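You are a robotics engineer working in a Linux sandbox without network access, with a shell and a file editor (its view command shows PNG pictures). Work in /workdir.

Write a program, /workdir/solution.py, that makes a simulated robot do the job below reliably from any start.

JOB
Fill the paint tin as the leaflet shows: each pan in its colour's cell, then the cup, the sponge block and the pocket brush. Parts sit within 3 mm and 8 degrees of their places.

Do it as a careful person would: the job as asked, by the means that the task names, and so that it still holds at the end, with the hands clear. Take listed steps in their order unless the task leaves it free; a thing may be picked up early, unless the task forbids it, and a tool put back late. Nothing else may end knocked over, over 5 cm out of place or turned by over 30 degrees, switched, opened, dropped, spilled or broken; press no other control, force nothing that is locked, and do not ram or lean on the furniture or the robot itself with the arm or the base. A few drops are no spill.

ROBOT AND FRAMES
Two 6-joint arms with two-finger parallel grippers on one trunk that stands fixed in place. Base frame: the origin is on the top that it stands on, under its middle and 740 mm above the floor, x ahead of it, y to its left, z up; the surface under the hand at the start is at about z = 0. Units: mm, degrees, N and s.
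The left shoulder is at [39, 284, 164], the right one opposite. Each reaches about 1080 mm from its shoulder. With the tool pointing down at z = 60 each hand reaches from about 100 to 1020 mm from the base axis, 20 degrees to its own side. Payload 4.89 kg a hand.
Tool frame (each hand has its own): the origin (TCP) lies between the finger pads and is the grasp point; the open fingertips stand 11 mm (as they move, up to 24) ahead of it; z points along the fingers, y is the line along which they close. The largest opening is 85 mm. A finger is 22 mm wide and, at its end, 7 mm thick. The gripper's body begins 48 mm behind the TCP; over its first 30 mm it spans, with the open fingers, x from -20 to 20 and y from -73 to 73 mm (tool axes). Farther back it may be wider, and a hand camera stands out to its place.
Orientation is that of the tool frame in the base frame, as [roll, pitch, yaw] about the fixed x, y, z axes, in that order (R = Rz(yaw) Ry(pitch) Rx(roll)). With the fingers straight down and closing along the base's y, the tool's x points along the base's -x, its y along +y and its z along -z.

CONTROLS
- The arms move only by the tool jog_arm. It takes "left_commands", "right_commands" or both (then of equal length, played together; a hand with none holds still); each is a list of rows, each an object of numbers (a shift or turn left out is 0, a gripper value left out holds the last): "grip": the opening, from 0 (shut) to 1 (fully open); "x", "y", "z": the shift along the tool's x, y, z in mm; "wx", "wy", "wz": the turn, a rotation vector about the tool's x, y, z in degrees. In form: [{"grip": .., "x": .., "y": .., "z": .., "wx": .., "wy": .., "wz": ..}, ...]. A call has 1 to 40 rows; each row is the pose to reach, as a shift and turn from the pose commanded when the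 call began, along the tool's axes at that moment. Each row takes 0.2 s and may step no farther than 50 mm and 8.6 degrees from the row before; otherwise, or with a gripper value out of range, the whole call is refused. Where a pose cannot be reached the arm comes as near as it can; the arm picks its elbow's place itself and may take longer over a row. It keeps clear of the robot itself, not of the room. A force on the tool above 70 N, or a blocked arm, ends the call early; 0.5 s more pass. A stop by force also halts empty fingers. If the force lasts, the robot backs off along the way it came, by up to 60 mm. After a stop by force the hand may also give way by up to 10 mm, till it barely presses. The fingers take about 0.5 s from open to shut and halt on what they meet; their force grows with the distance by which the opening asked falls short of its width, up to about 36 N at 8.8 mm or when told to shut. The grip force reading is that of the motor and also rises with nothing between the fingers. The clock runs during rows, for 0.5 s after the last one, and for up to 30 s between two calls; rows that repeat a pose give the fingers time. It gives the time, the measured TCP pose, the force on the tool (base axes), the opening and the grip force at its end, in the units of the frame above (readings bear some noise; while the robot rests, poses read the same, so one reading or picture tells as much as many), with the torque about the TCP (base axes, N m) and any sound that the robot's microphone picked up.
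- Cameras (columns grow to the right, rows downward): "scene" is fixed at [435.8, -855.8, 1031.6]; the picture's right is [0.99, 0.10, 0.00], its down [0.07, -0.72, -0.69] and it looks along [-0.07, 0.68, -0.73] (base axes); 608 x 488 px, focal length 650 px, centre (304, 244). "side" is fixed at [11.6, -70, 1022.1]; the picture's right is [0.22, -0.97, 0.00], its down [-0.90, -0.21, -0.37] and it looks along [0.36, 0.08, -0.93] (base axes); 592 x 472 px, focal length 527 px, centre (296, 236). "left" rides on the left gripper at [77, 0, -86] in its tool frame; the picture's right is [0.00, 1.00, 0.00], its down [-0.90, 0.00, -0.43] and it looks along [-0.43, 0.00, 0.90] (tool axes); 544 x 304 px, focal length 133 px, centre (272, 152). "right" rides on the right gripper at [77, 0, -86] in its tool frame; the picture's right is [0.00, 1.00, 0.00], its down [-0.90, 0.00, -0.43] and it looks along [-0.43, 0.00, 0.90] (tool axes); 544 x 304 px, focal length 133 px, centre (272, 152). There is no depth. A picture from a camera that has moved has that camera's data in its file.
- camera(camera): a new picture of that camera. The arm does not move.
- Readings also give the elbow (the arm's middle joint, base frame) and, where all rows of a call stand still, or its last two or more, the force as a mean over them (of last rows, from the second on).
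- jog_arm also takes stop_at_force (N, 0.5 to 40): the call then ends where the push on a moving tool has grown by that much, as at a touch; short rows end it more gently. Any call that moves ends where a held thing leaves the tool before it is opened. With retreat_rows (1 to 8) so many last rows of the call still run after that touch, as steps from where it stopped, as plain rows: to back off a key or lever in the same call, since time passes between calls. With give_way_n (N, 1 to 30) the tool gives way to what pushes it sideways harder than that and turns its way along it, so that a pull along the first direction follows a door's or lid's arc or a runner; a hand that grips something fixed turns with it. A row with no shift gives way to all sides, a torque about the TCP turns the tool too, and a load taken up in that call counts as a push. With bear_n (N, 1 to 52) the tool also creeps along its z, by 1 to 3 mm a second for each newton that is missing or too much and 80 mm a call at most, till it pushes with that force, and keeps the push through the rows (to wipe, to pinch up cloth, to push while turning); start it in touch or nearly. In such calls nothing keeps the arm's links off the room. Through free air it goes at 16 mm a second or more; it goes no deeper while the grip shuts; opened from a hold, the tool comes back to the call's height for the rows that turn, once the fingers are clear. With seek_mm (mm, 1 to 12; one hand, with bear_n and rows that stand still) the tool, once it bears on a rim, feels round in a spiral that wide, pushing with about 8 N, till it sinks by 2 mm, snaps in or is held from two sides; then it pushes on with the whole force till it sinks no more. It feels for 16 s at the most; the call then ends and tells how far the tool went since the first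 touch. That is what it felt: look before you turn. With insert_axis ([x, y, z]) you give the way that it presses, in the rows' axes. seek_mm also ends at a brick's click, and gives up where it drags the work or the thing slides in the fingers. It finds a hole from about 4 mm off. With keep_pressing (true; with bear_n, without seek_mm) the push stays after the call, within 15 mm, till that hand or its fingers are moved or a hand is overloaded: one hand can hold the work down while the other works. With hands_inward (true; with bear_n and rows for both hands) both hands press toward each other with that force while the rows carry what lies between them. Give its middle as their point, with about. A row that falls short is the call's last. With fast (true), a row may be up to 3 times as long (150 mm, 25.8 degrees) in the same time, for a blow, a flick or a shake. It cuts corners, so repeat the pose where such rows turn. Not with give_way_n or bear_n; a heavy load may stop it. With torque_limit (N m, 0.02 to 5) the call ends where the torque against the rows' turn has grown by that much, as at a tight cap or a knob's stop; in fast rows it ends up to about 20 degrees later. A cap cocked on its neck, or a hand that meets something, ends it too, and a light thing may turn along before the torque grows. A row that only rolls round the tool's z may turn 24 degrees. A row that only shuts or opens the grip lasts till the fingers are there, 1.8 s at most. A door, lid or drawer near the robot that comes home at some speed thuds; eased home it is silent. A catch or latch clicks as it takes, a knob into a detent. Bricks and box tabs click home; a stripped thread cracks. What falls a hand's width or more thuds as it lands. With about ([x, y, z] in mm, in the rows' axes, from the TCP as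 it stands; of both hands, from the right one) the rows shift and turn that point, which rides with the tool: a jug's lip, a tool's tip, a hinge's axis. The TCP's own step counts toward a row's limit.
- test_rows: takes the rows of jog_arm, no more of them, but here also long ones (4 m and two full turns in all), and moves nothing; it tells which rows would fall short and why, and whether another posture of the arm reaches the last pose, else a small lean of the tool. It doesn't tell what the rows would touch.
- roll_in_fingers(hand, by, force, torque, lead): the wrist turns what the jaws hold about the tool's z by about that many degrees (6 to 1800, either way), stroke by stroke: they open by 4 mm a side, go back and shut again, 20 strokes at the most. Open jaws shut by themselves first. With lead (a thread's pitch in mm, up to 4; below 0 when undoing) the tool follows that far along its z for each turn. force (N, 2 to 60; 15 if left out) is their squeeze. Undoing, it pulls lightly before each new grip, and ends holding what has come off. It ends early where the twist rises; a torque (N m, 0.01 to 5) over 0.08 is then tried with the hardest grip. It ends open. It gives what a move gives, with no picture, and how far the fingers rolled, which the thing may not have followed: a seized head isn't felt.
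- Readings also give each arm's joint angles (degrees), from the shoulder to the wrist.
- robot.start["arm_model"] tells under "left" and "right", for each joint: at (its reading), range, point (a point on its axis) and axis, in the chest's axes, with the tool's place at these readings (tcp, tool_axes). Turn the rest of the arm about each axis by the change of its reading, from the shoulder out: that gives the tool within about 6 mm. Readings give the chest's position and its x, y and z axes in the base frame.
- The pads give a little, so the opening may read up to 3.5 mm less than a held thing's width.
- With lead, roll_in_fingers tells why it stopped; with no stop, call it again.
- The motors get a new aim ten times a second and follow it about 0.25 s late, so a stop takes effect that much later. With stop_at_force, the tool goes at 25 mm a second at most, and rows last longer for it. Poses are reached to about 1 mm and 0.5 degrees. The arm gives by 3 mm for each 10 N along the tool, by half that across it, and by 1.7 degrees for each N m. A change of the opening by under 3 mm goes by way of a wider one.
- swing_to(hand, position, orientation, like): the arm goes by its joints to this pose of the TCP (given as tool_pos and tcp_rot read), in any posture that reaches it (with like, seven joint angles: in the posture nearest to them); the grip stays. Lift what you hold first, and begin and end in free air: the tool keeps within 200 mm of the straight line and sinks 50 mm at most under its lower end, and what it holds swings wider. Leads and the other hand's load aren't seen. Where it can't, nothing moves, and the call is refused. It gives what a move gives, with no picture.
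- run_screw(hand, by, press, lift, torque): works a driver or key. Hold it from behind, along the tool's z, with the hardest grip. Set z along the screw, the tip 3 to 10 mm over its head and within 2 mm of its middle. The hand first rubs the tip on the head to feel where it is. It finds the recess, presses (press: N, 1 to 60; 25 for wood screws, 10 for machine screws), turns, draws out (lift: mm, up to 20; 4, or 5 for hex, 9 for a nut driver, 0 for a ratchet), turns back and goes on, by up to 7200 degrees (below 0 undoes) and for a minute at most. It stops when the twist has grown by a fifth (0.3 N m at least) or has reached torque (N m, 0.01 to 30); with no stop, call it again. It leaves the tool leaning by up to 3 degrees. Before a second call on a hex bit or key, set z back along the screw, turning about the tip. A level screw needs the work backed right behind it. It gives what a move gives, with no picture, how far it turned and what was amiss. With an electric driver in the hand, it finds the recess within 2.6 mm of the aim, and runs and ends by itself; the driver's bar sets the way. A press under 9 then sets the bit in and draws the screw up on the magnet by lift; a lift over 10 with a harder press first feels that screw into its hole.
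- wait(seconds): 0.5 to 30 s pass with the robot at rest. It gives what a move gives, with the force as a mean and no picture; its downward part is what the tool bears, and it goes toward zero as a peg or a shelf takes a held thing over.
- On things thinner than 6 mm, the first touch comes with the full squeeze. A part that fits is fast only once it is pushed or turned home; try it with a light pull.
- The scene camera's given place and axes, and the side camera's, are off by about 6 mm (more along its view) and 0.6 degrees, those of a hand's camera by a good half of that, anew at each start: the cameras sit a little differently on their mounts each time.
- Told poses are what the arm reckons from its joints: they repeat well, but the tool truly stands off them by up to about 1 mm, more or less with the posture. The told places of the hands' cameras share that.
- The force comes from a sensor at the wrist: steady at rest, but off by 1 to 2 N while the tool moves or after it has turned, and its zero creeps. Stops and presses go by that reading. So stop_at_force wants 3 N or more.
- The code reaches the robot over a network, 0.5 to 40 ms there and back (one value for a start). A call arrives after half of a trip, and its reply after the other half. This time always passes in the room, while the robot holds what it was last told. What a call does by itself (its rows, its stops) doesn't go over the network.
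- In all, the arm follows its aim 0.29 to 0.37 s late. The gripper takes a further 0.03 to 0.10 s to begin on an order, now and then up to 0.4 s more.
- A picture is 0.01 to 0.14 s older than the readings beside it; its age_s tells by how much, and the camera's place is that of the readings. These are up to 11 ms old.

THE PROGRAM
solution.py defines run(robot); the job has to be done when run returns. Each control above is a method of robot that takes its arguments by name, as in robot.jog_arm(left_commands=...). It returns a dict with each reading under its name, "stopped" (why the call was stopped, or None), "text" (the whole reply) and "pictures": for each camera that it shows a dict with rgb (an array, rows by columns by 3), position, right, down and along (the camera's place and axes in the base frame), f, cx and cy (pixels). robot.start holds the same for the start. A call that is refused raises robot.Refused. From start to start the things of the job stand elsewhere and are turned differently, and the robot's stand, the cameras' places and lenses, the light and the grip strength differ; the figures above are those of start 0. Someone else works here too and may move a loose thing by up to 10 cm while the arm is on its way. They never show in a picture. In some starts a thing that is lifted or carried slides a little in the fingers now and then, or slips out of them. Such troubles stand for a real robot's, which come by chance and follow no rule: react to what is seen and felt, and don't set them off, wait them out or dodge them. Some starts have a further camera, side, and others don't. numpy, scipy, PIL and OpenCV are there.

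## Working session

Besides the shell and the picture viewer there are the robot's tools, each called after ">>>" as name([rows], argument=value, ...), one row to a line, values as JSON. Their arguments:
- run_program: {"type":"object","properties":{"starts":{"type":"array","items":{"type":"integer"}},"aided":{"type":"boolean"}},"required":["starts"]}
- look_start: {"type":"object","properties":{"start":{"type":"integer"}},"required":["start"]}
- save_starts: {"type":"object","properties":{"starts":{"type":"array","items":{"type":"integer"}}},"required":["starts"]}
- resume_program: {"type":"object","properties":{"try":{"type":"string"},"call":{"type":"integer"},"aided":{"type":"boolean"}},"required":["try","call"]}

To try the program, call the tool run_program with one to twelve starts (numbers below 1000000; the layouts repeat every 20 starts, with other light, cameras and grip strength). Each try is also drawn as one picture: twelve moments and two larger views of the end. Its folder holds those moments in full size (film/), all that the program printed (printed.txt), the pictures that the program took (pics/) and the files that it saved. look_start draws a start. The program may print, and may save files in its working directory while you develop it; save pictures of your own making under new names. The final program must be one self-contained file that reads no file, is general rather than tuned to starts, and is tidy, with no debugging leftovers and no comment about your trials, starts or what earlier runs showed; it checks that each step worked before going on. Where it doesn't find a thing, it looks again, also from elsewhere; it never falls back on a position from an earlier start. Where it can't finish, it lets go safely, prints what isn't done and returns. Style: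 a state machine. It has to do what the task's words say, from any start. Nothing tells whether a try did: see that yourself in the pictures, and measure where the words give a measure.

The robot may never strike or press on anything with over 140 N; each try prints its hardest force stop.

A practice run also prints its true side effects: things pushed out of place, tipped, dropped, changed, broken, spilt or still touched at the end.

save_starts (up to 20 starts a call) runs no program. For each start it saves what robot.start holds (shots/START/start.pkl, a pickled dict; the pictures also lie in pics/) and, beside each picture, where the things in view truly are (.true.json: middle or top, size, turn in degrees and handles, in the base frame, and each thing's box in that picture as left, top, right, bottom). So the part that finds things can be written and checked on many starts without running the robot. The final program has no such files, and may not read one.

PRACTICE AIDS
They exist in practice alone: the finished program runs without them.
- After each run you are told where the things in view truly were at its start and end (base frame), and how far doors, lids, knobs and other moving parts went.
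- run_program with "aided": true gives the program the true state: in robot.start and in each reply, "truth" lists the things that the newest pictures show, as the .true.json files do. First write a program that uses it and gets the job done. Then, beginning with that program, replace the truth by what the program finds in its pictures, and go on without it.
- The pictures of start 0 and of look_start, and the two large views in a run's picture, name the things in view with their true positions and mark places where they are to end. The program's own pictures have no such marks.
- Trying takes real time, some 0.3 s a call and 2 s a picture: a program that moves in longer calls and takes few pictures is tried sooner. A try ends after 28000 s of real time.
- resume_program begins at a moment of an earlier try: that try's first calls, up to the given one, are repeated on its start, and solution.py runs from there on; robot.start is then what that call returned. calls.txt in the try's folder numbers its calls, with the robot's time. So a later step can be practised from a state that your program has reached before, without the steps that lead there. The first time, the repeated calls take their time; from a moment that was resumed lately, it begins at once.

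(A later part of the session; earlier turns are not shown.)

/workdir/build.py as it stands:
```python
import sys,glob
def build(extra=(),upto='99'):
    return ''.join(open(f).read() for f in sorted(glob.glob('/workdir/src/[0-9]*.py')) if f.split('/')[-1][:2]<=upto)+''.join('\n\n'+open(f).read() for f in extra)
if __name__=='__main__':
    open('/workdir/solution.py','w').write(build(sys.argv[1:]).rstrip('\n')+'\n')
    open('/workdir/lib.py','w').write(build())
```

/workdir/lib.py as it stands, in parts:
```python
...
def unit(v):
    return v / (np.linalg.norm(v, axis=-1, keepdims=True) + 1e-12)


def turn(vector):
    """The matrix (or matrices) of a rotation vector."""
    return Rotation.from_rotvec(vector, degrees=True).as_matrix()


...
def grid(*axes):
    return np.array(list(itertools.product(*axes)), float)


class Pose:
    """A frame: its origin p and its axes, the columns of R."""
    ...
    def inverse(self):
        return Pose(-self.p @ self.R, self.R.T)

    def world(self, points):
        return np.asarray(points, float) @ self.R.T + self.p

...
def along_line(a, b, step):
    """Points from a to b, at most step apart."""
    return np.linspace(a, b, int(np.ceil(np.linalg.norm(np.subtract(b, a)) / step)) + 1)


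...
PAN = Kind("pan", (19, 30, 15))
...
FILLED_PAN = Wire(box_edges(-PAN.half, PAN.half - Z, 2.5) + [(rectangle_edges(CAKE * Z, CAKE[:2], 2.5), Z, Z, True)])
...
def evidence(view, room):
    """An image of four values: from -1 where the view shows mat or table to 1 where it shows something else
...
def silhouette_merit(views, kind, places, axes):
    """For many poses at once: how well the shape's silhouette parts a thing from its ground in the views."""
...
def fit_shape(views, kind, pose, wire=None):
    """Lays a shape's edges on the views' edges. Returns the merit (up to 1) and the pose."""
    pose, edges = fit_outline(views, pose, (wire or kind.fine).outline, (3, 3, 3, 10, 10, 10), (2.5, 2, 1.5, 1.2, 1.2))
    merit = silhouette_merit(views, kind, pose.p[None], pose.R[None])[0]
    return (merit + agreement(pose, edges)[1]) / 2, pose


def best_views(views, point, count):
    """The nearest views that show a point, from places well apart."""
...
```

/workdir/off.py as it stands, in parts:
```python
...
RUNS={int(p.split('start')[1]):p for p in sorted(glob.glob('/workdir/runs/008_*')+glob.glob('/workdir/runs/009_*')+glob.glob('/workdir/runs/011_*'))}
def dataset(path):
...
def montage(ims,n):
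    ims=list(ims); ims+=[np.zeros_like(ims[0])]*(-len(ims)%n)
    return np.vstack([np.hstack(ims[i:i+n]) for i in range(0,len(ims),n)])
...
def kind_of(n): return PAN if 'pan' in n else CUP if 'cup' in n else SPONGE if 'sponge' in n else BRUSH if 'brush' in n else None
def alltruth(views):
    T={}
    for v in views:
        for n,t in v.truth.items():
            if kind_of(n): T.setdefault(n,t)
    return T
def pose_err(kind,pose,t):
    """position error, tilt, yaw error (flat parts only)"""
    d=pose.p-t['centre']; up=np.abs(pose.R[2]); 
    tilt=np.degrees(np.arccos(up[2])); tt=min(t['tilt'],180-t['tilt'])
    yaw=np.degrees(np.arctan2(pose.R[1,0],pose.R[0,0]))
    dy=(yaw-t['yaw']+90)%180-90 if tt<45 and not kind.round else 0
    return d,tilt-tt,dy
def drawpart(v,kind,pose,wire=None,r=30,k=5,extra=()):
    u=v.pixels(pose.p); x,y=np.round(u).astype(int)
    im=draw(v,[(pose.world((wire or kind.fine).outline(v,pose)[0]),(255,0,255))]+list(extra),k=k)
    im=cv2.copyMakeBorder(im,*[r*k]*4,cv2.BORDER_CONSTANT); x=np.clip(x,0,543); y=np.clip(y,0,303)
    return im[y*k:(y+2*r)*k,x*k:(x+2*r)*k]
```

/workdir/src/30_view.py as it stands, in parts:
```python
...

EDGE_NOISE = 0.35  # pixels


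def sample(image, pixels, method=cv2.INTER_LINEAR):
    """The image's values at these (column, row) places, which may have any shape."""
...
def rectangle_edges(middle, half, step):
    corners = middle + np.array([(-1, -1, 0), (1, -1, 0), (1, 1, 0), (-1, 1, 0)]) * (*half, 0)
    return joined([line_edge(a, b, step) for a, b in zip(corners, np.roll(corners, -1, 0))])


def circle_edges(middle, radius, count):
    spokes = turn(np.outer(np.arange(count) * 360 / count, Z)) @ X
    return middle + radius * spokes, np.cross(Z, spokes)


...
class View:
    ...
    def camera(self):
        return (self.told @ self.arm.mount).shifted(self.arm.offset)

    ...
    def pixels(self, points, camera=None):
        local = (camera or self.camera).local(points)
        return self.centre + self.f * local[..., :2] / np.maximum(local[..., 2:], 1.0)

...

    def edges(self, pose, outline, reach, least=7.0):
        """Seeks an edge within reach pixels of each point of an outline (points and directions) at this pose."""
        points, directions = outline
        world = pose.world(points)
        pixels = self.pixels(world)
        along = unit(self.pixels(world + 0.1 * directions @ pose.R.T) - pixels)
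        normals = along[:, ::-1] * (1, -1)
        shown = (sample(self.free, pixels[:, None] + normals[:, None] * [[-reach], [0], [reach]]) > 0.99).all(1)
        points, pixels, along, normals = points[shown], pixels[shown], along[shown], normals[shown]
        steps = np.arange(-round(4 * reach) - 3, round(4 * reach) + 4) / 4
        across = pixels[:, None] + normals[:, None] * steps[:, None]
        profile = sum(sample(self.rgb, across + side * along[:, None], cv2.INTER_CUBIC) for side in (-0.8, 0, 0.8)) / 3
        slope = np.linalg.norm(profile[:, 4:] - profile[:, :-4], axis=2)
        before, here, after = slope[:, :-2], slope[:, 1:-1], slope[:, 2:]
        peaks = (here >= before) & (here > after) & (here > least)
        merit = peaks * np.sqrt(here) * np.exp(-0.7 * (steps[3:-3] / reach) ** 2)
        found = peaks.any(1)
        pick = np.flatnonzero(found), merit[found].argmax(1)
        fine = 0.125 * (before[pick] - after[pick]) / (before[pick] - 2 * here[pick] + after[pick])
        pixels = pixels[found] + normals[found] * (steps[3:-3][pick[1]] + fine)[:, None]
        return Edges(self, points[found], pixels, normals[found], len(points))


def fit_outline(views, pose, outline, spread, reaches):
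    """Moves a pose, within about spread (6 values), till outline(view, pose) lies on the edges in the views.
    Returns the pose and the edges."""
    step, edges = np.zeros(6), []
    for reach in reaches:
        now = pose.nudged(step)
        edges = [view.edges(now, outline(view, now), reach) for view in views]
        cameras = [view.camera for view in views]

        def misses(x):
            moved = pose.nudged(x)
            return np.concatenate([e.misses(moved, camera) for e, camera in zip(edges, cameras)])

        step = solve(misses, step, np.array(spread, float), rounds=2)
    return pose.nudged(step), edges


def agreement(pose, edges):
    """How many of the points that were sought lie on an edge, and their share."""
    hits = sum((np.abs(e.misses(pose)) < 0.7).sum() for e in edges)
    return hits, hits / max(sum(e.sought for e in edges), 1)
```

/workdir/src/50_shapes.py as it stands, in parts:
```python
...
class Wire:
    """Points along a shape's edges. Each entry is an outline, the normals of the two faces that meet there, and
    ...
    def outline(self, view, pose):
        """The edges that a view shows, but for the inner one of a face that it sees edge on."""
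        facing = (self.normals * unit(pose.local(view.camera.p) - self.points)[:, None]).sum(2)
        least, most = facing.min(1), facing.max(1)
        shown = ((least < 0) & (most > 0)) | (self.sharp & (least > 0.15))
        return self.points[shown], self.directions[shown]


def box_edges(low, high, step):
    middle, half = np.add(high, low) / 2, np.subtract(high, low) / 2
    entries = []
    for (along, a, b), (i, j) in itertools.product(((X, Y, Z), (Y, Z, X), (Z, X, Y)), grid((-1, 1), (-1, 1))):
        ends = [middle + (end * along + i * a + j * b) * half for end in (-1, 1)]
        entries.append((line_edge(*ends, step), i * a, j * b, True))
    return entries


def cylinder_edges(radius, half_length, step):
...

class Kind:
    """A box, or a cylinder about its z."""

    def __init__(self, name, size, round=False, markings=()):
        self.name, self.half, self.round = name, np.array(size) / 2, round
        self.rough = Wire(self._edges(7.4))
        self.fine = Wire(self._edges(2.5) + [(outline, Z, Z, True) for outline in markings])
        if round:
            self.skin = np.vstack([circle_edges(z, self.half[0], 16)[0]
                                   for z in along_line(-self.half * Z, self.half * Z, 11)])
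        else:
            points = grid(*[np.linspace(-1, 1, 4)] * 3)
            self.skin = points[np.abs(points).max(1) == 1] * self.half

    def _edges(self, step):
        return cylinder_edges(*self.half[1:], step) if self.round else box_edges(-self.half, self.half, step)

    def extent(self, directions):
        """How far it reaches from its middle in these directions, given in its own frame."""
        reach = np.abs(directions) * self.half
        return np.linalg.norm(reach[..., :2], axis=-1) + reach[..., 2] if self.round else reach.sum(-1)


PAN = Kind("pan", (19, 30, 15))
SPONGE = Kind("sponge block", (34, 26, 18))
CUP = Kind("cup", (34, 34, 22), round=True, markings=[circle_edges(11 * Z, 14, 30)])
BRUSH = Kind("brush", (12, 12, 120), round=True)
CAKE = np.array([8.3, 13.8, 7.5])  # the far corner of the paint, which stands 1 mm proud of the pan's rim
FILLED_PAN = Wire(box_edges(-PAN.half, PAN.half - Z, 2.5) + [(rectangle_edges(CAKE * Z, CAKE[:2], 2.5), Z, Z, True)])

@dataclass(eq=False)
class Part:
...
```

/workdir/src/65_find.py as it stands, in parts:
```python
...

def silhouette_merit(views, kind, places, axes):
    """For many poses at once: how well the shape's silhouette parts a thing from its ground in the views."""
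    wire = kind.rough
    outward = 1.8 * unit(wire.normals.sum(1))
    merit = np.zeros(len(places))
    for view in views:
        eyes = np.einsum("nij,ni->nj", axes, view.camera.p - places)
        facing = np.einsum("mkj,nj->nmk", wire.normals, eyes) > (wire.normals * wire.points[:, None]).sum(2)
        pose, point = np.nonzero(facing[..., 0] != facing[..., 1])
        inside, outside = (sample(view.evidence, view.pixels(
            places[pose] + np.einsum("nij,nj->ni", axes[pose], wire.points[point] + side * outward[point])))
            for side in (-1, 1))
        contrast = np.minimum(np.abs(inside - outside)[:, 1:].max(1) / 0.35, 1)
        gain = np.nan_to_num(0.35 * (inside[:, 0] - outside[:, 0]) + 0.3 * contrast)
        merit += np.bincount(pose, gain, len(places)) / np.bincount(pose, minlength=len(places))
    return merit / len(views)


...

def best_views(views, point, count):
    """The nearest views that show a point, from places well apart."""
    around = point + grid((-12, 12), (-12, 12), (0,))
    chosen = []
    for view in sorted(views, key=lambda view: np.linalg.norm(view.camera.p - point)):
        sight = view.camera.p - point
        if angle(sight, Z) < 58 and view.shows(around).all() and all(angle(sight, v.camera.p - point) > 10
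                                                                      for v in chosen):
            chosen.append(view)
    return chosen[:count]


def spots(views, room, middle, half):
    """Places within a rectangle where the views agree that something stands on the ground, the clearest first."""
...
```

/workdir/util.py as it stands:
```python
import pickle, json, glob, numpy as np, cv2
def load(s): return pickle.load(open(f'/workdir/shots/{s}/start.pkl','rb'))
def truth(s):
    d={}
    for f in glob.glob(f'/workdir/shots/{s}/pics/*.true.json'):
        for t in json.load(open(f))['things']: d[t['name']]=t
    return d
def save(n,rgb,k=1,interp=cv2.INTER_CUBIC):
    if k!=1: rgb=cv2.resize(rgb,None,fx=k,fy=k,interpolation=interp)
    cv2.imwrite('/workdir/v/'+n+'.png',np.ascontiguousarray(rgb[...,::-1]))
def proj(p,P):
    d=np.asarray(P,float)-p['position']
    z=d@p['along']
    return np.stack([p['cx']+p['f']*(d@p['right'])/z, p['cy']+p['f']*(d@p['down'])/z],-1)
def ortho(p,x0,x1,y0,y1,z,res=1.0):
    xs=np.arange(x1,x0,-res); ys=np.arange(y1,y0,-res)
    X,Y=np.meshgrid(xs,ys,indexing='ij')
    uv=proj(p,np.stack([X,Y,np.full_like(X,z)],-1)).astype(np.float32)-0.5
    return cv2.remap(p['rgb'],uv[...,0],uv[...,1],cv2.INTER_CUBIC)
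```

```bash
cd /workdir && sed -i 's/return im\[y\*k:(y+2\*r)\*k,x\*k:(x+2\*r)\*k\]/return im[y*k:(y+2*r)*k,x*k:(x+2*r)*k].copy()/' off.py && free -m && timeout 500 python3 -u t10.py
```

```text
               total        used        free      shared  buff/cache   available
Mem:            3984         271        3779          13         114        3712
Swap:              0           0           0
0 teal paint pan 4 [0.67, 0.48, 0.4] [-0.9  0.1  0.2] 57 -4 0
0 green paint pan 4 [0.72, 0.59, 0.47] [ 0.   1.  -1.1] 78 -25 0
0 purple paint pan 4 [0.7, 0.46, 0.42] [-0.8  1.9  0.7] 26 3 0
0 black paint pan 4 [0.62, 0.44, 0.39] [-1.   0.8 -1.9] 4 -2 28
0 yellow paint pan 3 [0.68, 0.47, 0.42] [ 1.8 -0.7  0.5] 71 10 0
0 red paint pan 1 [0.78, 0.84, 0.8] [ 0.9 -1.2 -0.5] 4 4 0
0 false [(0.59, 0.46), (0.46, 0.45)] 5.0
1 brown paint pan 4 [0.74, 0.49, 0.45] [ 1.8 -0.7 -1.3] 18 -3 0
1 small water cup 4 [0.46, 0.48, 0.66] [0.1 0.9 0.5] 9 0 0
1 green paint pan 4 [0.63, 0.49, 0.45] [-1.1 -0.2  3.2] 45 9 0
1 red paint pan 4 [0.76, 0.55, 0.44] [ 0.8 -1.1 -0. ] 15 -1 0
1 black paint pan 4 [0.71, 0.51, 0.41] [ 1.  -0.9 -2.5] 10 -3 0
1 yellow paint pan 4 [0.66, 0.57, 0.44] [ 1.3 -1.8  2. ] 31 0 0
1 purple paint pan 3 [0.77, 0.62, 0.43] [ 2.3 -1.  -2.6] 9 1 0
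1 false [(0.6, 0.47), (0.46, 0.51)] 5.2
10 white paint pan 4 [0.85, 0.62, 0.56] [ 1.2 -1.1 -3. ] 7 0 0
10 brown paint pan 4 [0.64, 0.51, 0.33] [-1.2 -0.7 -3.4] 80 39 0
10 pink paint pan 4 [0.75, 0.6, 0.41] [ 0.5 -0.8 -0.8] 8 -1 0
10 purple paint pan 3 [0.69, 0.56, 0.44] [-0.2 -0.8  3.2] 17 1 0
10 black paint pan 3 [0.63, 0.54, 0.42] [ 0.1 -1.1 -1. ] 15 -2 0
10 false [(0.59, 0.42), (0.49, 0.44)] 4.5
12 pink paint pan 4 [0.64, 0.5, 0.46] [-0.3 -1.3  1.9] 41 1 0
12 purple paint pan 4 [0.73, 0.55, 0.47] [-1.1  1.6  1. ] 54 5 0
12 orange paint pan 4 [0.69, 0.48, 0.43] [-0.5  0.3 -1.7] 83 -41 0
12 green paint pan 3 [0.72, 0.6, 0.47] [ 0.1 -0.2  1. ] 74 -17 0
12 white paint pan 4 [0.71, 0.57, 0.47] [ 0.1  0.5 -1.6] 83 -12 0
12 teal paint pan 3 [0.85, 0.74, 0.6] [-1.9  0.7  1.3] 13 -1 0
12 black paint pan 4 [0.66, 0.51, 0.43] [-1.2  1.4 -0.8] 70 -18 0
12 brown paint pan 4 [0.74, 0.53, 0.43] [ 0.6 -0.  -1.5] 9 0 0
12 yellow paint pan 1 [0.8, 0.79, 0.65] [-2.2  0.8  2.4] 54 25 0
12 false [(0.6, 0.49), (0.45, 0.52), (0.15, 0.29)] 4.6
13 red paint pan 4 [0.62, 0.44, 0.34] [-1.5 -0.8  0.7] 30 2 0
13 white paint pan 3 [0.8, 0.55, 0.42] [-1.   0.3 -1. ] 13 -1 0
13 brown paint pan 4 [0.67, 0.4, 0.35] [-0.9 -1.1 -3.3] 16 3 0
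13 purple paint pan 4 [0.64, 0.46, 0.33] [-0.9 -0.6  2.7] 64 17 0
13 blue paint pan 4 [0.61, 0.44, 0.4] [-0.9 -0.7  6.5] 20 5 0
13 teal paint pan 3 [0.67, 0.56, 0.45] [-0.3 -0.7  3. ] 31 -1 0
13 black paint pan 4 [0.59, 0.47, 0.38] [-0.3 -0.4  0.2] 73 -3 0
13 yellow paint pan 1 [0.77, 0.8, 0.61] [-2.9  2.2 10.3] 85 86 0
13 false [(0.6, 0.44), (0.51, 0.47)] 4.5
14 red paint pan 4 [0.69, 0.51, 0.43] [-0.8  0.6  2. ] 48 12 0
14 purple paint pan 4 [0.67, 0.61, 0.4] [-0.2  1.3  2.8] 30 -1 0
14 yellow paint pan 4 [0.63, 0.49, 0.43] [ 0.3  1.1 -0.2] 70 1 0
14 teal paint pan 2 [0.81, 0.75, 0.58] [ 1.  -0.3  4.2] 19 0 0
14 green paint pan 2 [0.7, 0.72, 0.59] [-1.7 -2.4 -1.4] 67 32 0
14 black paint pan 4 [0.59, 0.48, 0.4] [ 1.  -0.5  4.2] 73 26 0
14 false [(0.61, 0.49), (0.47, 0.48)] 4.5
4 grey paint pan 4 [0.73, 0.54, 0.44] [-0.9 -0.4  0.2] 21 1 0
4 orange paint pan 4 [0.84, 0.61, 0.48] [-0.3  0.2 -2.7] 4 1 0
4 red paint pan 4 [0.62, 0.45, 0.38] [-0.5  1.2  2.6] 29 0 0
4 green paint pan 3 [0.72, 0.54, 0.38] [-0.3  0.9 -1.9] 10 2 0
4 teal paint pan 2 [0.89, 0.76, 0.6] [ 0.5  1.  -1.1] 10 1 0
4 black paint pan 4 [0.66, 0.51, 0.43] [-0.5 -0.1 -0.6] 28 -4 0
4 yellow paint pan 4 [0.64, 0.52, 0.35] [0.2 1.  3.2] 75 80 0
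4 purple paint pan 2 [0.79, 0.68, 0.49] [ 0.4 -0.8  1.2] 56 0 0
4 brown paint pan 2 [0.83, 0.71, 0.48] [ 0.3  0.9 -3.7] 2 0 0
4 false [(0.6, 0.49), (0.48, 0.47), (0.17, 0.45)] 4.9
5 grey paint pan 4 [0.74, 0.51, 0.39] [-0.8 -1.4 -2.3] 9 -1 0
5 teal paint pan 4 [0.68, 0.5, 0.37] [-0.6 -0.3 -0.5] 14 1 0
5 pink paint pan 4 [0.66, 0.49, 0.4] [-1.5 -0.5  3. ] 49 -7 0
5 brown paint pan 4 [0.68, 0.52, 0.41] [-0.7 -1.5  1.8] 59 30 0
5 red paint pan 3 [0.67, 0.53, 0.45] [-0.2 -0.2  2.4] 75 -24 0
5 orange paint pan 4 [0.84, 0.57, 0.48] [-0.9 -0.6 -2.7] 2 2 0
5 yellow paint pan 4 [0.57, 0.5, 0.37] [-0.7 -1.1 -1.4] 88 -4 0
5 purple paint pan 4 [0.76, 0.57, 0.5] [-0.7 -1.7  0.5] 19 -1 0
5 sponge block 2 [0.54, 0.81, 0.62] [-1.4 -0.4 -1. ] 10 3 0
5 black paint pan 4 [0.57, 0.43, 0.38] [-0.6  1.   6.6] 56 -2 0
5 false [(0.6, 0.47), (0.46, 0.53)] 4.9
7 teal paint pan 4 [0.64, 0.48, 0.37] [-0.9 -0.1  5.4] 23 1 0
7 brown paint pan 4 [0.68, 0.4, 0.4] [ 0.2 -0.9  0.6] 26 -3 0
7 blue paint pan 4 [0.77, 0.48, 0.43] [0.7 0.6 0. ] 8 1 0
7 black paint pan 4 [0.64, 0.46, 0.37] [-0.1  0.1  1.9] 60 -12 0
7 pink paint pan 4 [0.53, 0.48, 0.36] [1.2 1.  1.7] 22 0 0
7 red paint pan 3 [0.75, 0.54, 0.44] [-0.7  0.3 -0.7] 11 0 0
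7 small water cup 4 [0.48, 0.49, 0.66] [-0.6  1.6  1.5] 10 0 0
7 purple paint pan 4 [0.64, 0.39, 0.29] [-1.3  0.3 -1.1] -5 0 90
7 false [(0.58, 0.43), (0.45, 0.46)] 4.8
8 green paint pan 4 [0.6, 0.5, 0.39] [-0.2 -1.3  3.8] 47 -18 0
8 black paint pan 4 [0.68, 0.48, 0.39] [-1.7  0.1 -1.6] 72 0 0
8 white paint pan 4 [0.77, 0.52, 0.51] [ 0.3  0.5 -1.6] 8 1 0
8 brown paint pan 3 [0.69, 0.64, 0.46] [-0.1 -1.9 -2.6] 25 -2 0
8 teal paint pan 4 [0.6, 0.5, 0.41] [-0.7  0.5  4.3] 38 13 0Traceback (most recent call last):
  File "/workdir/t10.py", line 16, in <module>
    k=kind_of(n); m,pose=res[k]; d,dt,dy=pose_err(k,pose,T[n]); E.append((*d,dt,dy,m,b,m-max(res[o][0] for o in res if o is not k)))
                         ~~~^^^
KeyError: <lib.Kind object at 0x7efdab42d0f0>
```

```bash
cd /workdir && cat > t11.py <<'EOF'
from off import *
ims=[]
for s,n in ((0,'green'),(10,'brown'),(13,'black'),(5,'yellow')):
    n+=' paint pan'
    rig,room,views=dataset(s); T=alltruth(views); sv=[v for v in views if v.tag=='survey']
    for v in sv: v.evidence=evidence(v,room)
    pose=Pose(T[n]['centre'],turn(T[n]['yaw']*Z)); vs=best_views(sv,pose.p,4)
    m,p2=fit_shape(vs,PAN,pose); m3,p3=fit_shape(vs,PAN,pose,FILLED_PAN)
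    print(s,n,silhouette_merit(vs,PAN,pose.p[None],pose.R[None]),m,pose_err(PAN,p2,T[n]),m3,pose_err(PAN,p3,T[n]))
    for v in vs: ims.append(drawpart(v,PAN,p3,FILLED_PAN,r=17,k=6))
    for v in vs:
        v.rgb=np.dstack([(np.nan_to_num(v.evidence[...,0])+1)*127]*3); ims.append(drawpart(v,PAN,p3,r=17,k=6))
save('a',montage(ims,8))
EOF
python3 t11.py
```

```text
0 green paint pan [0.71246932] 0.7514621343940797 (array([ 0.31104609,  0.4928935 , -2.71598167]), np.float64(4.37759216039391), np.float64(0.8836148235294843)) 0.7725794675750297 (array([ 0.17613211,  0.90939862, -2.04948005]), np.float64(1.7977768507683023), np.float64(0.7309655542407256))
10 brown paint pan [0.50823877] 0.6227340190472126 (array([-0.52521673, -0.16282682, -3.3775731 ]), np.float64(5.5094326633334), np.float64(1.5811308813712515)) 0.6142247741829958 (array([-0.16461487, -0.31804618, -2.23249399]), np.float64(3.5227280359749864), np.float64(0.593242314950345))
13 black paint pan [0.4933869] 0.5245052977214424 (array([-0.51585132,  0.37010556, -1.5765425 ]), np.float64(4.500285729743907), np.float64(-0.8388592423679881)) 0.5160355594542325 (array([-0.07939026, -0.49535822, -1.93926461]), np.float64(3.4317291801761316), np.float64(3.15085264653257))
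5 yellow paint pan [0.4505143] 0.5542497967812418 (array([-0.21987931, -0.22108112, -1.21798443]), np.float64(2.933224511683406), np.float64(-0.3272450588729612)) 0.6240815112177347 (array([-0.4837037 , -1.29247425, -0.85582461]), np.float64(7.492391953550119), np.float64(-0.10746348451196752))
```

View /workdir/v/a.png

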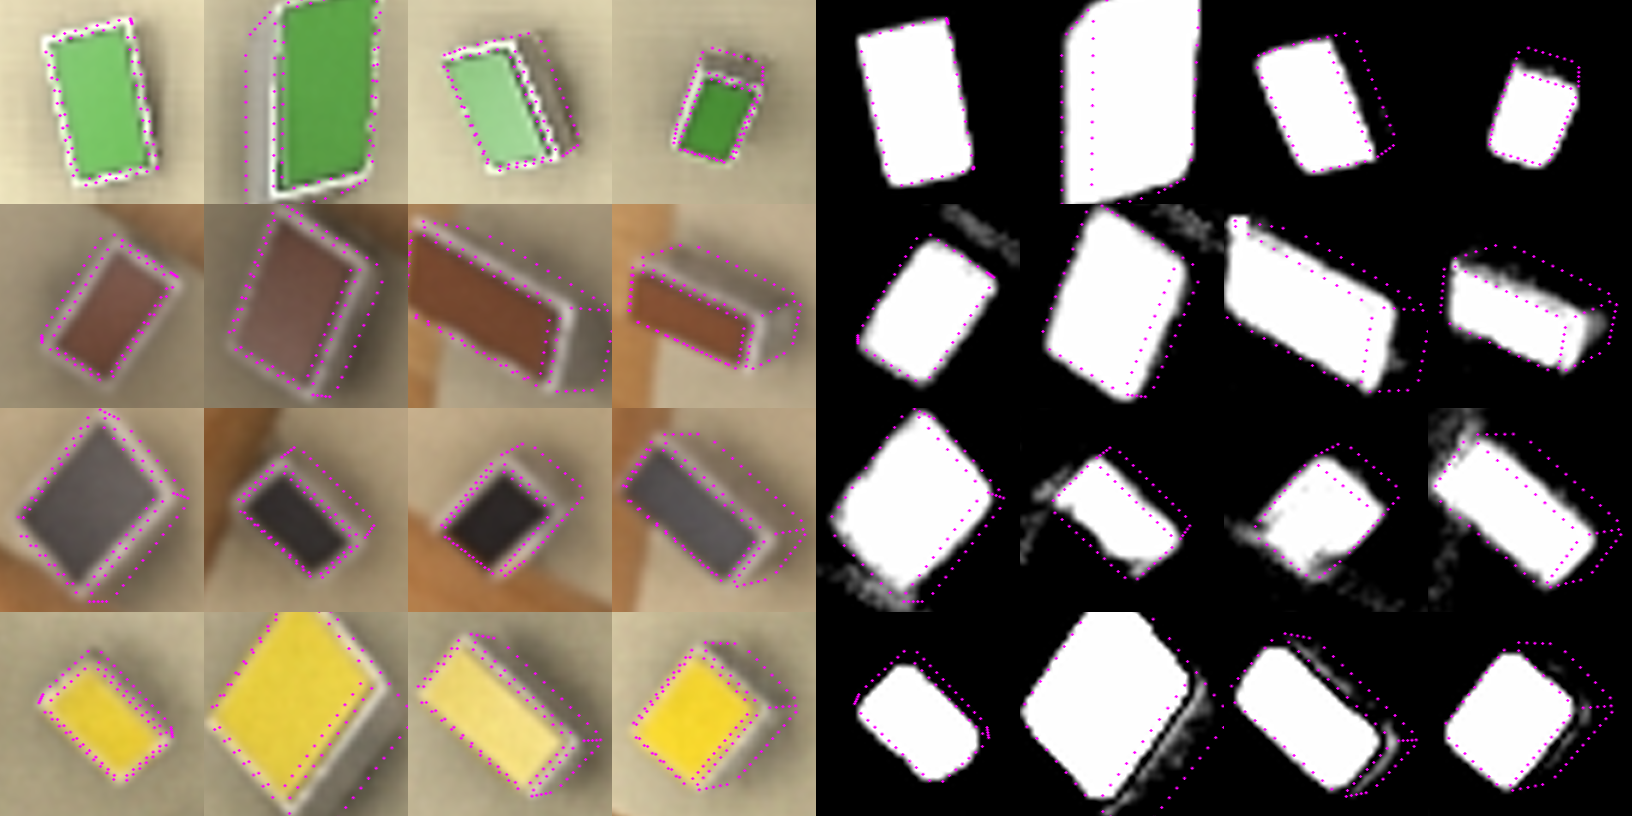

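```bash
cd /workdir && python3 - <<'EOF'
s=open('/workdir/src/30_view.py').read()
s=s.replace('''    def edges(self, pose, outline, reach, least=7.0):
        """Seeks an edge within reach pixels of each point of an outline (points and directions) at this pose."""''','''    def edges(self, pose, outline, reach, innermost=False):
        """Seeks an edge within reach pixels of each point of an outline at this pose: a strong one near by, or
        the first clear one on the way out from the outline's middle."""''')
s=s.replace('''        normals = along[:, ::-1] * (1, -1)
''','''        normals = along[:, ::-1] * (1, -1)
        normals[(normals * (pixels - self.pixels(pose.p))).sum(1) < 0] *= -1
''')
s=s.replace('''        peaks = (here >= before) & (here > after) & (here > least)
        merit = peaks * np.sqrt(here) * np.exp(-0.7 * (steps[3:-3] / reach) ** 2)
''','''        peaks = (here >= before) & (here > after) & (here > LEAST_EDGE)
        if innermost:
            merit = peaks * (here > 0.5 * here.max(1, keepdims=True))
        else:
            merit = peaks * np.sqrt(here) * np.exp(-0.7 * (steps[3:-3] / reach) ** 2)
''').replace("found = peaks.any(1)","found = merit.any(1)")
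s=s.replace('''EDGE_NOISE = 0.35  # pixels
''','''EDGE_NOISE = 0.35  # pixels
LEAST_EDGE = 7.0  # grey levels per pixel
''')
s=s.replace("def fit_outline(views, pose, outline, spread, reaches):","def fit_outline(views, pose, outline, spread, reaches, innermost=False):").replace("view.edges(now, outline(view, now), reach)","view.edges(now, outline(view, now), reach, innermost)")
open('/workdir/src/30_view.py','w').write(s)

s=open('/workdir/src/50_shapes.py').read()
a=s.index('class Kind'); b=s.index('@dataclass(eq=False)')
s=s[:a]+'''class Kind:
    """A box, or a cylinder about its z."""

    def __init__(self, name, size, round=False):
        self.name, self.half, self.round = name, np.array(size) / 2, round
        if round:
            self.skin = np.vstack([circle_edges(z, self.half[0], 16)[0]
                                   for z in along_line(-self.half * Z, self.half * Z, 11)])
        else:
            points = grid(*[np.linspace(-1, 1, 4)] * 3)
            self.skin = points[np.abs(points).max(1) == 1] * self.half

    def edges(self, step):
        return cylinder_edges(*self.half[1:], step) if self.round else box_edges(self.half, step)

    def extent(self, directions):
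        """How far it reaches from its middle in these directions, given in its own frame."""
        reach = np.abs(directions) * self.half
        return np.linalg.norm(reach[..., :2], axis=-1) + reach[..., 2] if self.round else reach.sum(-1)


PAN = Kind("pan", (19, 30, 15))
SPONGE = Kind("sponge block", (34, 26, 18))
CUP = Kind("cup", (34, 34, 22), round=True)
BRUSH = Kind("brush", (12, 12, 120), round=True)


'''+s[b:]
s=s.replace('''def box_edges(low, high, step):
    middle, half = np.add(high, low) / 2, np.subtract(high, low) / 2
''','''def box_edges(half, step, sharp=True):
''').replace("ends = [middle + (end","ends = [(end").replace("i * a, j * b, True))","i * a, j * b, sharp))")
open('/workdir/src/50_shapes.py','w').write(s)

s=open('/workdir/src/65_find.py').read()
a=s.index('def silhouette_merit'); b=s.index('def best_views')
s=s[:a]+'''class Look:
    """A way in which a part shows in pictures. It has a frame of its own, whose pose in the part's is seat."""
    innermost = False

    def __init__(self, kind, seat, wire, rests):
        self.kind, self.seat, self.wire = kind, seat, wire
        leans = [np.zeros(3)] + [25 * axis for axis in (X, -X, Y, -Y) if kind is not BRUSH]
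        yaws = np.arange(0, 360, 5) if kind is BRUSH else np.arange(0, 180, 15)
        self.starts = np.array([turn(yaw * Z) @ turn(lean) @ rest
                                for rest, lean, yaw in itertools.product(rests, leans, yaws)])

    def merit(self, views, places, axes):
        """For many poses at once: how well they explain the views, up to 1."""
        raise NotImplementedError

    def guesses(self, views, spot, count=2):
        """The best few poses near a spot on the ground, by climbing from many starts."""
        shifts = grid((-4, 0, 4), (-4, 0, 4), (0,))
        axes = np.repeat(self.starts, len(shifts), 0)
        places = spot + np.tile(shifts, (len(self.starts), 1)) + axes @ self.seat.p @ self.seat.R.T * 0
        up = axes[:, 2] @ self.seat.R.T
        places[:, 2] += self.kind.extent(up) + up @ self.seat.p
        merit = self.merit(views, places, axes).reshape(-1, len(shifts))
        starts = np.argsort(-merit.max(1))[:8]
        starts = len(shifts) * starts + merit[starts].argmax(1)
        places, axes = places[starts], axes[starts]
        random = np.random.default_rng(0)
        for size in (2.2, 1.6, 1.2, 0.9, 0.6):
            steps = random.normal(size=(40, 6)) * size * np.r_[1, 1, 1, [55 / self.kind.half.max()] * 3]
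            steps[0] = 0
            places = (places[:, None] + steps[:, :3]).reshape(-1, 3)
            axes = (turn(steps[:, 3:]) @ axes[:, None]).reshape(-1, 3, 3)
            merit = self.merit(views, places, axes).reshape(-1, len(steps))
            best = merit.argmax(1) + len(steps) * np.arange(len(merit))
            places, axes = places[best], axes[best]
        return [Pose(places[i], axes[i]) for i in np.argsort(-merit.max(1))[:count]]

    def fit(self, views, pose, spread=(3, 3, 3, 10, 10, 10)):
        """Lays its edges on the views' edges. Returns the merit and the pose."""
        pose, edges = fit_outline(views, pose, self.wire.outline, spread, (2.5, 2, 2, 1.5, 1.5), self.innermost)
        return (self.merit(views, pose.p[None], pose.R[None])[0] + agreement(pose, edges)[1]) / 2, pose


class Silhouette(Look):
    """A part that differs from the ground all over."""

    def __init__(self, kind, rests, markings=()):
        super().__init__(kind, Pose(), Wire(kind.edges(2.5) + [(outline, Z, Z, True) for outline in markings]), rests)
        self.rough = Wire(kind.edges(7.4))

    def merit(self, views, places, axes):
        points, normals = self.rough.points, self.rough.normals
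        outward = 1.8 * unit(normals.sum(1))
        merit = np.zeros(len(places))
        for view in views:
            eyes = np.einsum("nij,ni->nj", axes, view.camera.p - places)
            facing = np.einsum("mkj,nj->nmk", normals, eyes) > (normals * points[:, None]).sum(2)
            pose, point = np.nonzero(facing[..., 0] != facing[..., 1])
            inside, outside = (sample(view.evidence, view.pixels(
                places[pose] + np.einsum("nij,nj->ni", axes[pose], points[point] + side * outward[point])))
                for side in (-1, 1))
            contrast = np.minimum(np.abs(inside - outside)[:, 1:].max(1) / 0.35, 1)
            gain = np.nan_to_num(0.35 * (inside[:, 0] - outside[:, 0]) + 0.3 * contrast)
            merit += np.bincount(pose, gain, len(places)) / np.bincount(pose, minlength=len(places))
        return merit / len(views)


class Face(Look):
    """The face of a pan that looks up, as a patch of one colour. The pan's sides mirror the ground and tell little."""
    innermost = True

    def __init__(self, name, half, seat):
        super().__init__(PAN, seat, Wire(box_edges(np.array(half), 2.0, sharp=False)), [np.eye(3)])
        self.name, self.half = name, np.array(half)
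        self.border, along = rectangle_edges(np.zeros(3), half[:2], 4.8)
        self.outward = np.cross(along, Z)

    def merit(self, views, places, axes):
        core = grid((-0.4, 0.4), (-0.5, 0.5), (0,)) * self.half
        probes = np.vstack([core] + [self.border + out * self.outward for out in (-1.6, 0.8, 2.0)])
        points = places[:, None] + probes @ axes.transpose(0, 2, 1)
        merit = np.zeros(len(places))
        for view in views:
            seen = sample(view.evidence, view.pixels(points))[..., 1:]
            change = np.abs(seen[:, 4:] - seen[:, :4].mean(1, keepdims=True)).max(2).reshape(len(places), 3, -1)
            inside, outside = change[:, 0], change[:, 1:].max(1)
            merit += np.nan_to_num((outside - inside) / (outside + inside + 0.08)).mean(1)
        return 1.3 * merit / len(views) - 0.15 * (1 - axes[:, 2, 2])


PAINT = Face("paint", (8.3, 13.8, 0.5), Pose(7 * Z))
BOTTOM = Face("bottom", (9.5, 15, 0.05), Pose(-7.5 * Z, turn(180 * Y)))
SIDE = Face("side", (7, 15, 0.05), Pose((9.5, 0, -0.5), turn(90 * Y)))
END = Face("end", (9.5, 7, 0.05), Pose((0, 15, -0.5), turn(-90 * X)))
LOOKS = {PAN: [PAINT, BOTTOM, SIDE, END],
         SPONGE: [Silhouette(SPONGE, [np.eye(3), turn(90 * X), turn(90 * Y)])],
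         CUP: [Silhouette(CUP, [np.eye(3), turn(90 * Y)], [circle_edges(11 * Z, 14, 30)])],
         BRUSH: [Silhouette(BRUSH, [turn(90 * Y)])]}


'''+s[b:]
s=s.replace(" + axes @ self.seat.p @ self.seat.R.T * 0","")
open('/workdir/src/65_find.py','w').write(s)
EOF
python3 build.py && cat > t10.py <<'EOF'
from off import *
ims=[];E=[];bad=[]
def expect(n,t):
    if 'pan' not in n: return LOOKS[kind_of(n)][0]
    return SIDE if 55<t['tilt']<125 else BOTTOM if t['tilt']>125 or 'white' in n else PAINT
for s in RUNS:
    rig,room,views=dataset(s); T=alltruth(views); sv=[v for v in views if v.tag=='survey']
    for v in sv: v.evidence=evidence(v,room)
    P,B,F=spots(sv,room,room.tin.world((95,0,0)),(230,520)); t0=time.time(); fal=[]
    for p,b in zip(P,B):
        vs=best_views(sv,p,4)
        n=min(T,key=lambda n:np.linalg.norm(p[:2]-T[n]['centre'][:2])); true=np.linalg.norm(p[:2]-T[n]['centre'][:2])<15
        if not vs or (true and 'brush' in n): continue
        res={}
        for look in LOOKS[PAN]+LOOKS[SPONGE]+LOOKS[CUP]:
            res[look]=max((look.fit(vs,g) for g in look.guesses(vs,p)),key=lambda r:r[0])
        look=max(res,key=lambda k:res[k][0])
        if not true: fal.append((round(float(b),2),round(float(res[look][0]),2))); continue
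        k=expect(n,T[n]); m,pose=res[k]; d,dt,dy=pose_err(k.kind,pose@k.seat.inverse(),T[n]); 
        if len(vs)>1: E.append((*d,dt,dy,m,b,m-max(res[o][0] for o in res if o is not k)))
        if look is not k or np.abs(d).max()>2.5 or abs(dt)>8 or abs(dy)>5 or m<0.65:
            print(s,n[:8],len(vs),[round(float(r[0]),2) for r in res.values()],d.round(1),round(dt),round(dy),T[n]['tilt']); ims+=[drawpart(v,k.kind,pose,k.wire,r=20) for v in (vs*4)[:4]]
    print(s,'false',fal,round(time.time()-t0,1))
E=np.array(E); print(len(E),np.percentile(E,(0,5,50,95,100),axis=0).round(2))
save('a',montage(ims[:48],8))
EOF
timeout 550 python3 -u t10.py
```

```text
0 white pa 4 [0.89, 0.87, 0.82, 0.6, 0.64, 0.49] [-0.9  1.3 -0.2] 4 -1 19
0 yellow p 3 [0.58, 0.51, 0.6, 0.54, 0.48, 0.41] [ 1.2  0.7 -1.8] 2 -2 0
0 grey pai 2 [0.64, 0.51, 0.54, 0.5, 0.54, 0.43] [-0.5  0.5 -0.9] -3 -2 34
0 red pain 1 [0.82, 0.71, 0.9, 0.83, 0.85, 0.73] [ 0.8  2.6 -0.9] 17 1 0
0 false [(0.59, 0.46), (0.46, 0.42)] 5.4
1 pink pai 4 [0.7, 0.68, 0.72, 0.32, 0.54, 0.47] [ 0.1  0.2 -0.7] 3 -1 0
1 small wa 4 [0.44, 0.48, 0.42, 0.46, 0.47, 0.66] [0.2 0.8 0. ] 10 0 0
1 false [(0.6, 0.54), (0.46, 0.43)] 5.7
10 white pa 4 [0.85, 0.9, 0.71, 0.39, 0.61, 0.56] [ 1.  -0.5 -3.2] 1 0 0
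10 yellow p 3 [0.57, 0.49, 0.6, 0.37, 0.5, 0.37] [ 0.6 -2.1 -0.2] 4 -4 0
10 blue pai 2 [0.69, 0.55, 0.62, 0.48, 0.72, 0.54] [ 0.6 -0.8 -1.6] 3 0 0
10 black pa 3 [0.85, 0.63, 0.84, 0.54, 0.54, 0.41] [ 0.8  0.7 -2. ] 14 0 0
10 grey pai 4 [0.77, 0.62, 0.73, 0.39, 0.53, 0.38] [ 1.4 -1.  -1.1] 9 1 0
10 teal pai 1 [0.72, 0.66, 0.72, 0.66, 0.84, 0.78] [ 2.2 -3.7 -9.6] -6 13 27
10 false [(0.59, 0.49), (0.49, 0.51)] 5.2
12 green pa 3 [0.84, 0.57, 0.72, 0.53, 0.55, 0.47] [ 0.2  0.2 -2.5] 2 -1 0
12 yellow p 1 [0.6, 0.52, 0.54, 0.52, 0.78, 0.59] [-2.8  4.5  3.6] 7 -5 0
12 false [(0.6, 0.51), (0.45, 0.47), (0.15, 0.31)] 5.4
13 red pain 4 [0.68, 0.55, 0.71, 0.3, 0.42, 0.38] [ 0.7 -0.2 -1.6] 14 -2 0
13 brown pa 4 [0.67, 0.57, 0.75, 0.31, 0.37, 0.32] [ 0.  -0.6 -1.3] 5 -2 0
13 yellow p 1 [0.71, 0.57, 0.7, 0.71, 0.87, 0.64] [1.2 2.5 2.1] 23 3 0
13 green pa 4 [0.85, 0.62, 0.78, 0.38, 0.55, 0.46] [-1.2 -0.4 -2.7] 1 0 0
13 false [(0.6, 0.42), (0.51, 0.4)] 5.7
14 yellow p 4 [0.62, 0.45, 0.54, 0.38, 0.49, 0.41] [ 0.5  0.5 -1. ] 5 1 0
14 small wa 4 [0.52, 0.54, 0.45, 0.46, 0.52, 0.71] [0.1 1.8 0.9] 9 0 0
14 teal pai 2 [0.85, 0.72, 0.72, 0.57, 0.74, 0.52] [ 1.7  1.1 -1.4] 10 0 0
14 false [(0.61, 0.41), (0.47, 0.49)] 5.4
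4 white pa 4 [0.83, 0.89, 0.69, 0.55, 0.46, 0.39] [ 0.8 -0.1 -1.5] 8 0 0
4 yellow p 4 [0.68, 0.64, 0.62, 0.27, 0.47, 0.34] [ 1.  -0.1 -2. ] 11 -3 0
4 brown pa 2 [0.95, 0.64, 0.8, 0.56, 0.67, 0.47] [-0.4  0.4 -2.7] 2 0 0
4 false [(0.6, 0.61), (0.48, 0.51), (0.17, 0.55)] 5.7
5 red pain 3 [0.85, 0.62, 0.74, 0.42, 0.53, 0.43] [-0.5 -0.1 -1.3] 8 -1 0
5 false [(0.6, 0.43), (0.46, 0.46)] 5.9
7 teal pai 4 [0.7, 0.62, 0.66, 0.4, 0.48, 0.37] [-0.   0.5 -1.9] 9 1 0
7 green pa 3 [0.86, 0.64, 0.72, 0.66, 0.49, 0.43] [-0.1  0.8 -2.5] -1 -1 21
7 black pa 4 [0.79, 0.6, 0.83, 0.43, 0.46, 0.34] [ 0.5 -0.4 -2. ] 11 -2 0
7 small wa 4 [0.48, 0.49, 0.42, 0.48, 0.47, 0.65] [-0.9  1.5  1.2] 10 0 0
7 yellow p 3 [0.62, 0.41, 0.58, 0.32, 0.57, 0.42] [ 0.2  0.8 -1.1] 6 7 0
7 false [(0.58, 0.57), (0.45, 0.48)] 6.3
8 pink pai 4 [0.94, 0.9, 0.71, 0.46, 0.55, 0.51] [ 0.4  1.6 -0.6] 5 1 180
8 yellow p 3 [0.59, 0.55, 0.52, 0.46, 0.61, 0.45] [-0.6 -1.4 -1.1] 6 -4 0
8 false [(0.56, 0.51), (0.43, 0.43)] 5.9
136 [[-2.27 -2.11 -3.19 -7.32 -4.48  0.57  0.49 -0.08]
 [-1.13 -1.03 -2.45 -3.05 -1.93  0.65  0.61 -0.02]
 [ 0.13  0.15 -1.63  2.3   0.    0.83  0.66  0.13]
 [ 1.18  1.34 -0.28  9.42  1.15  0.97  0.68  0.25]
 [ 1.69  1.98  1.19 13.86  7.45  1.05  0.69  0.35]]
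```

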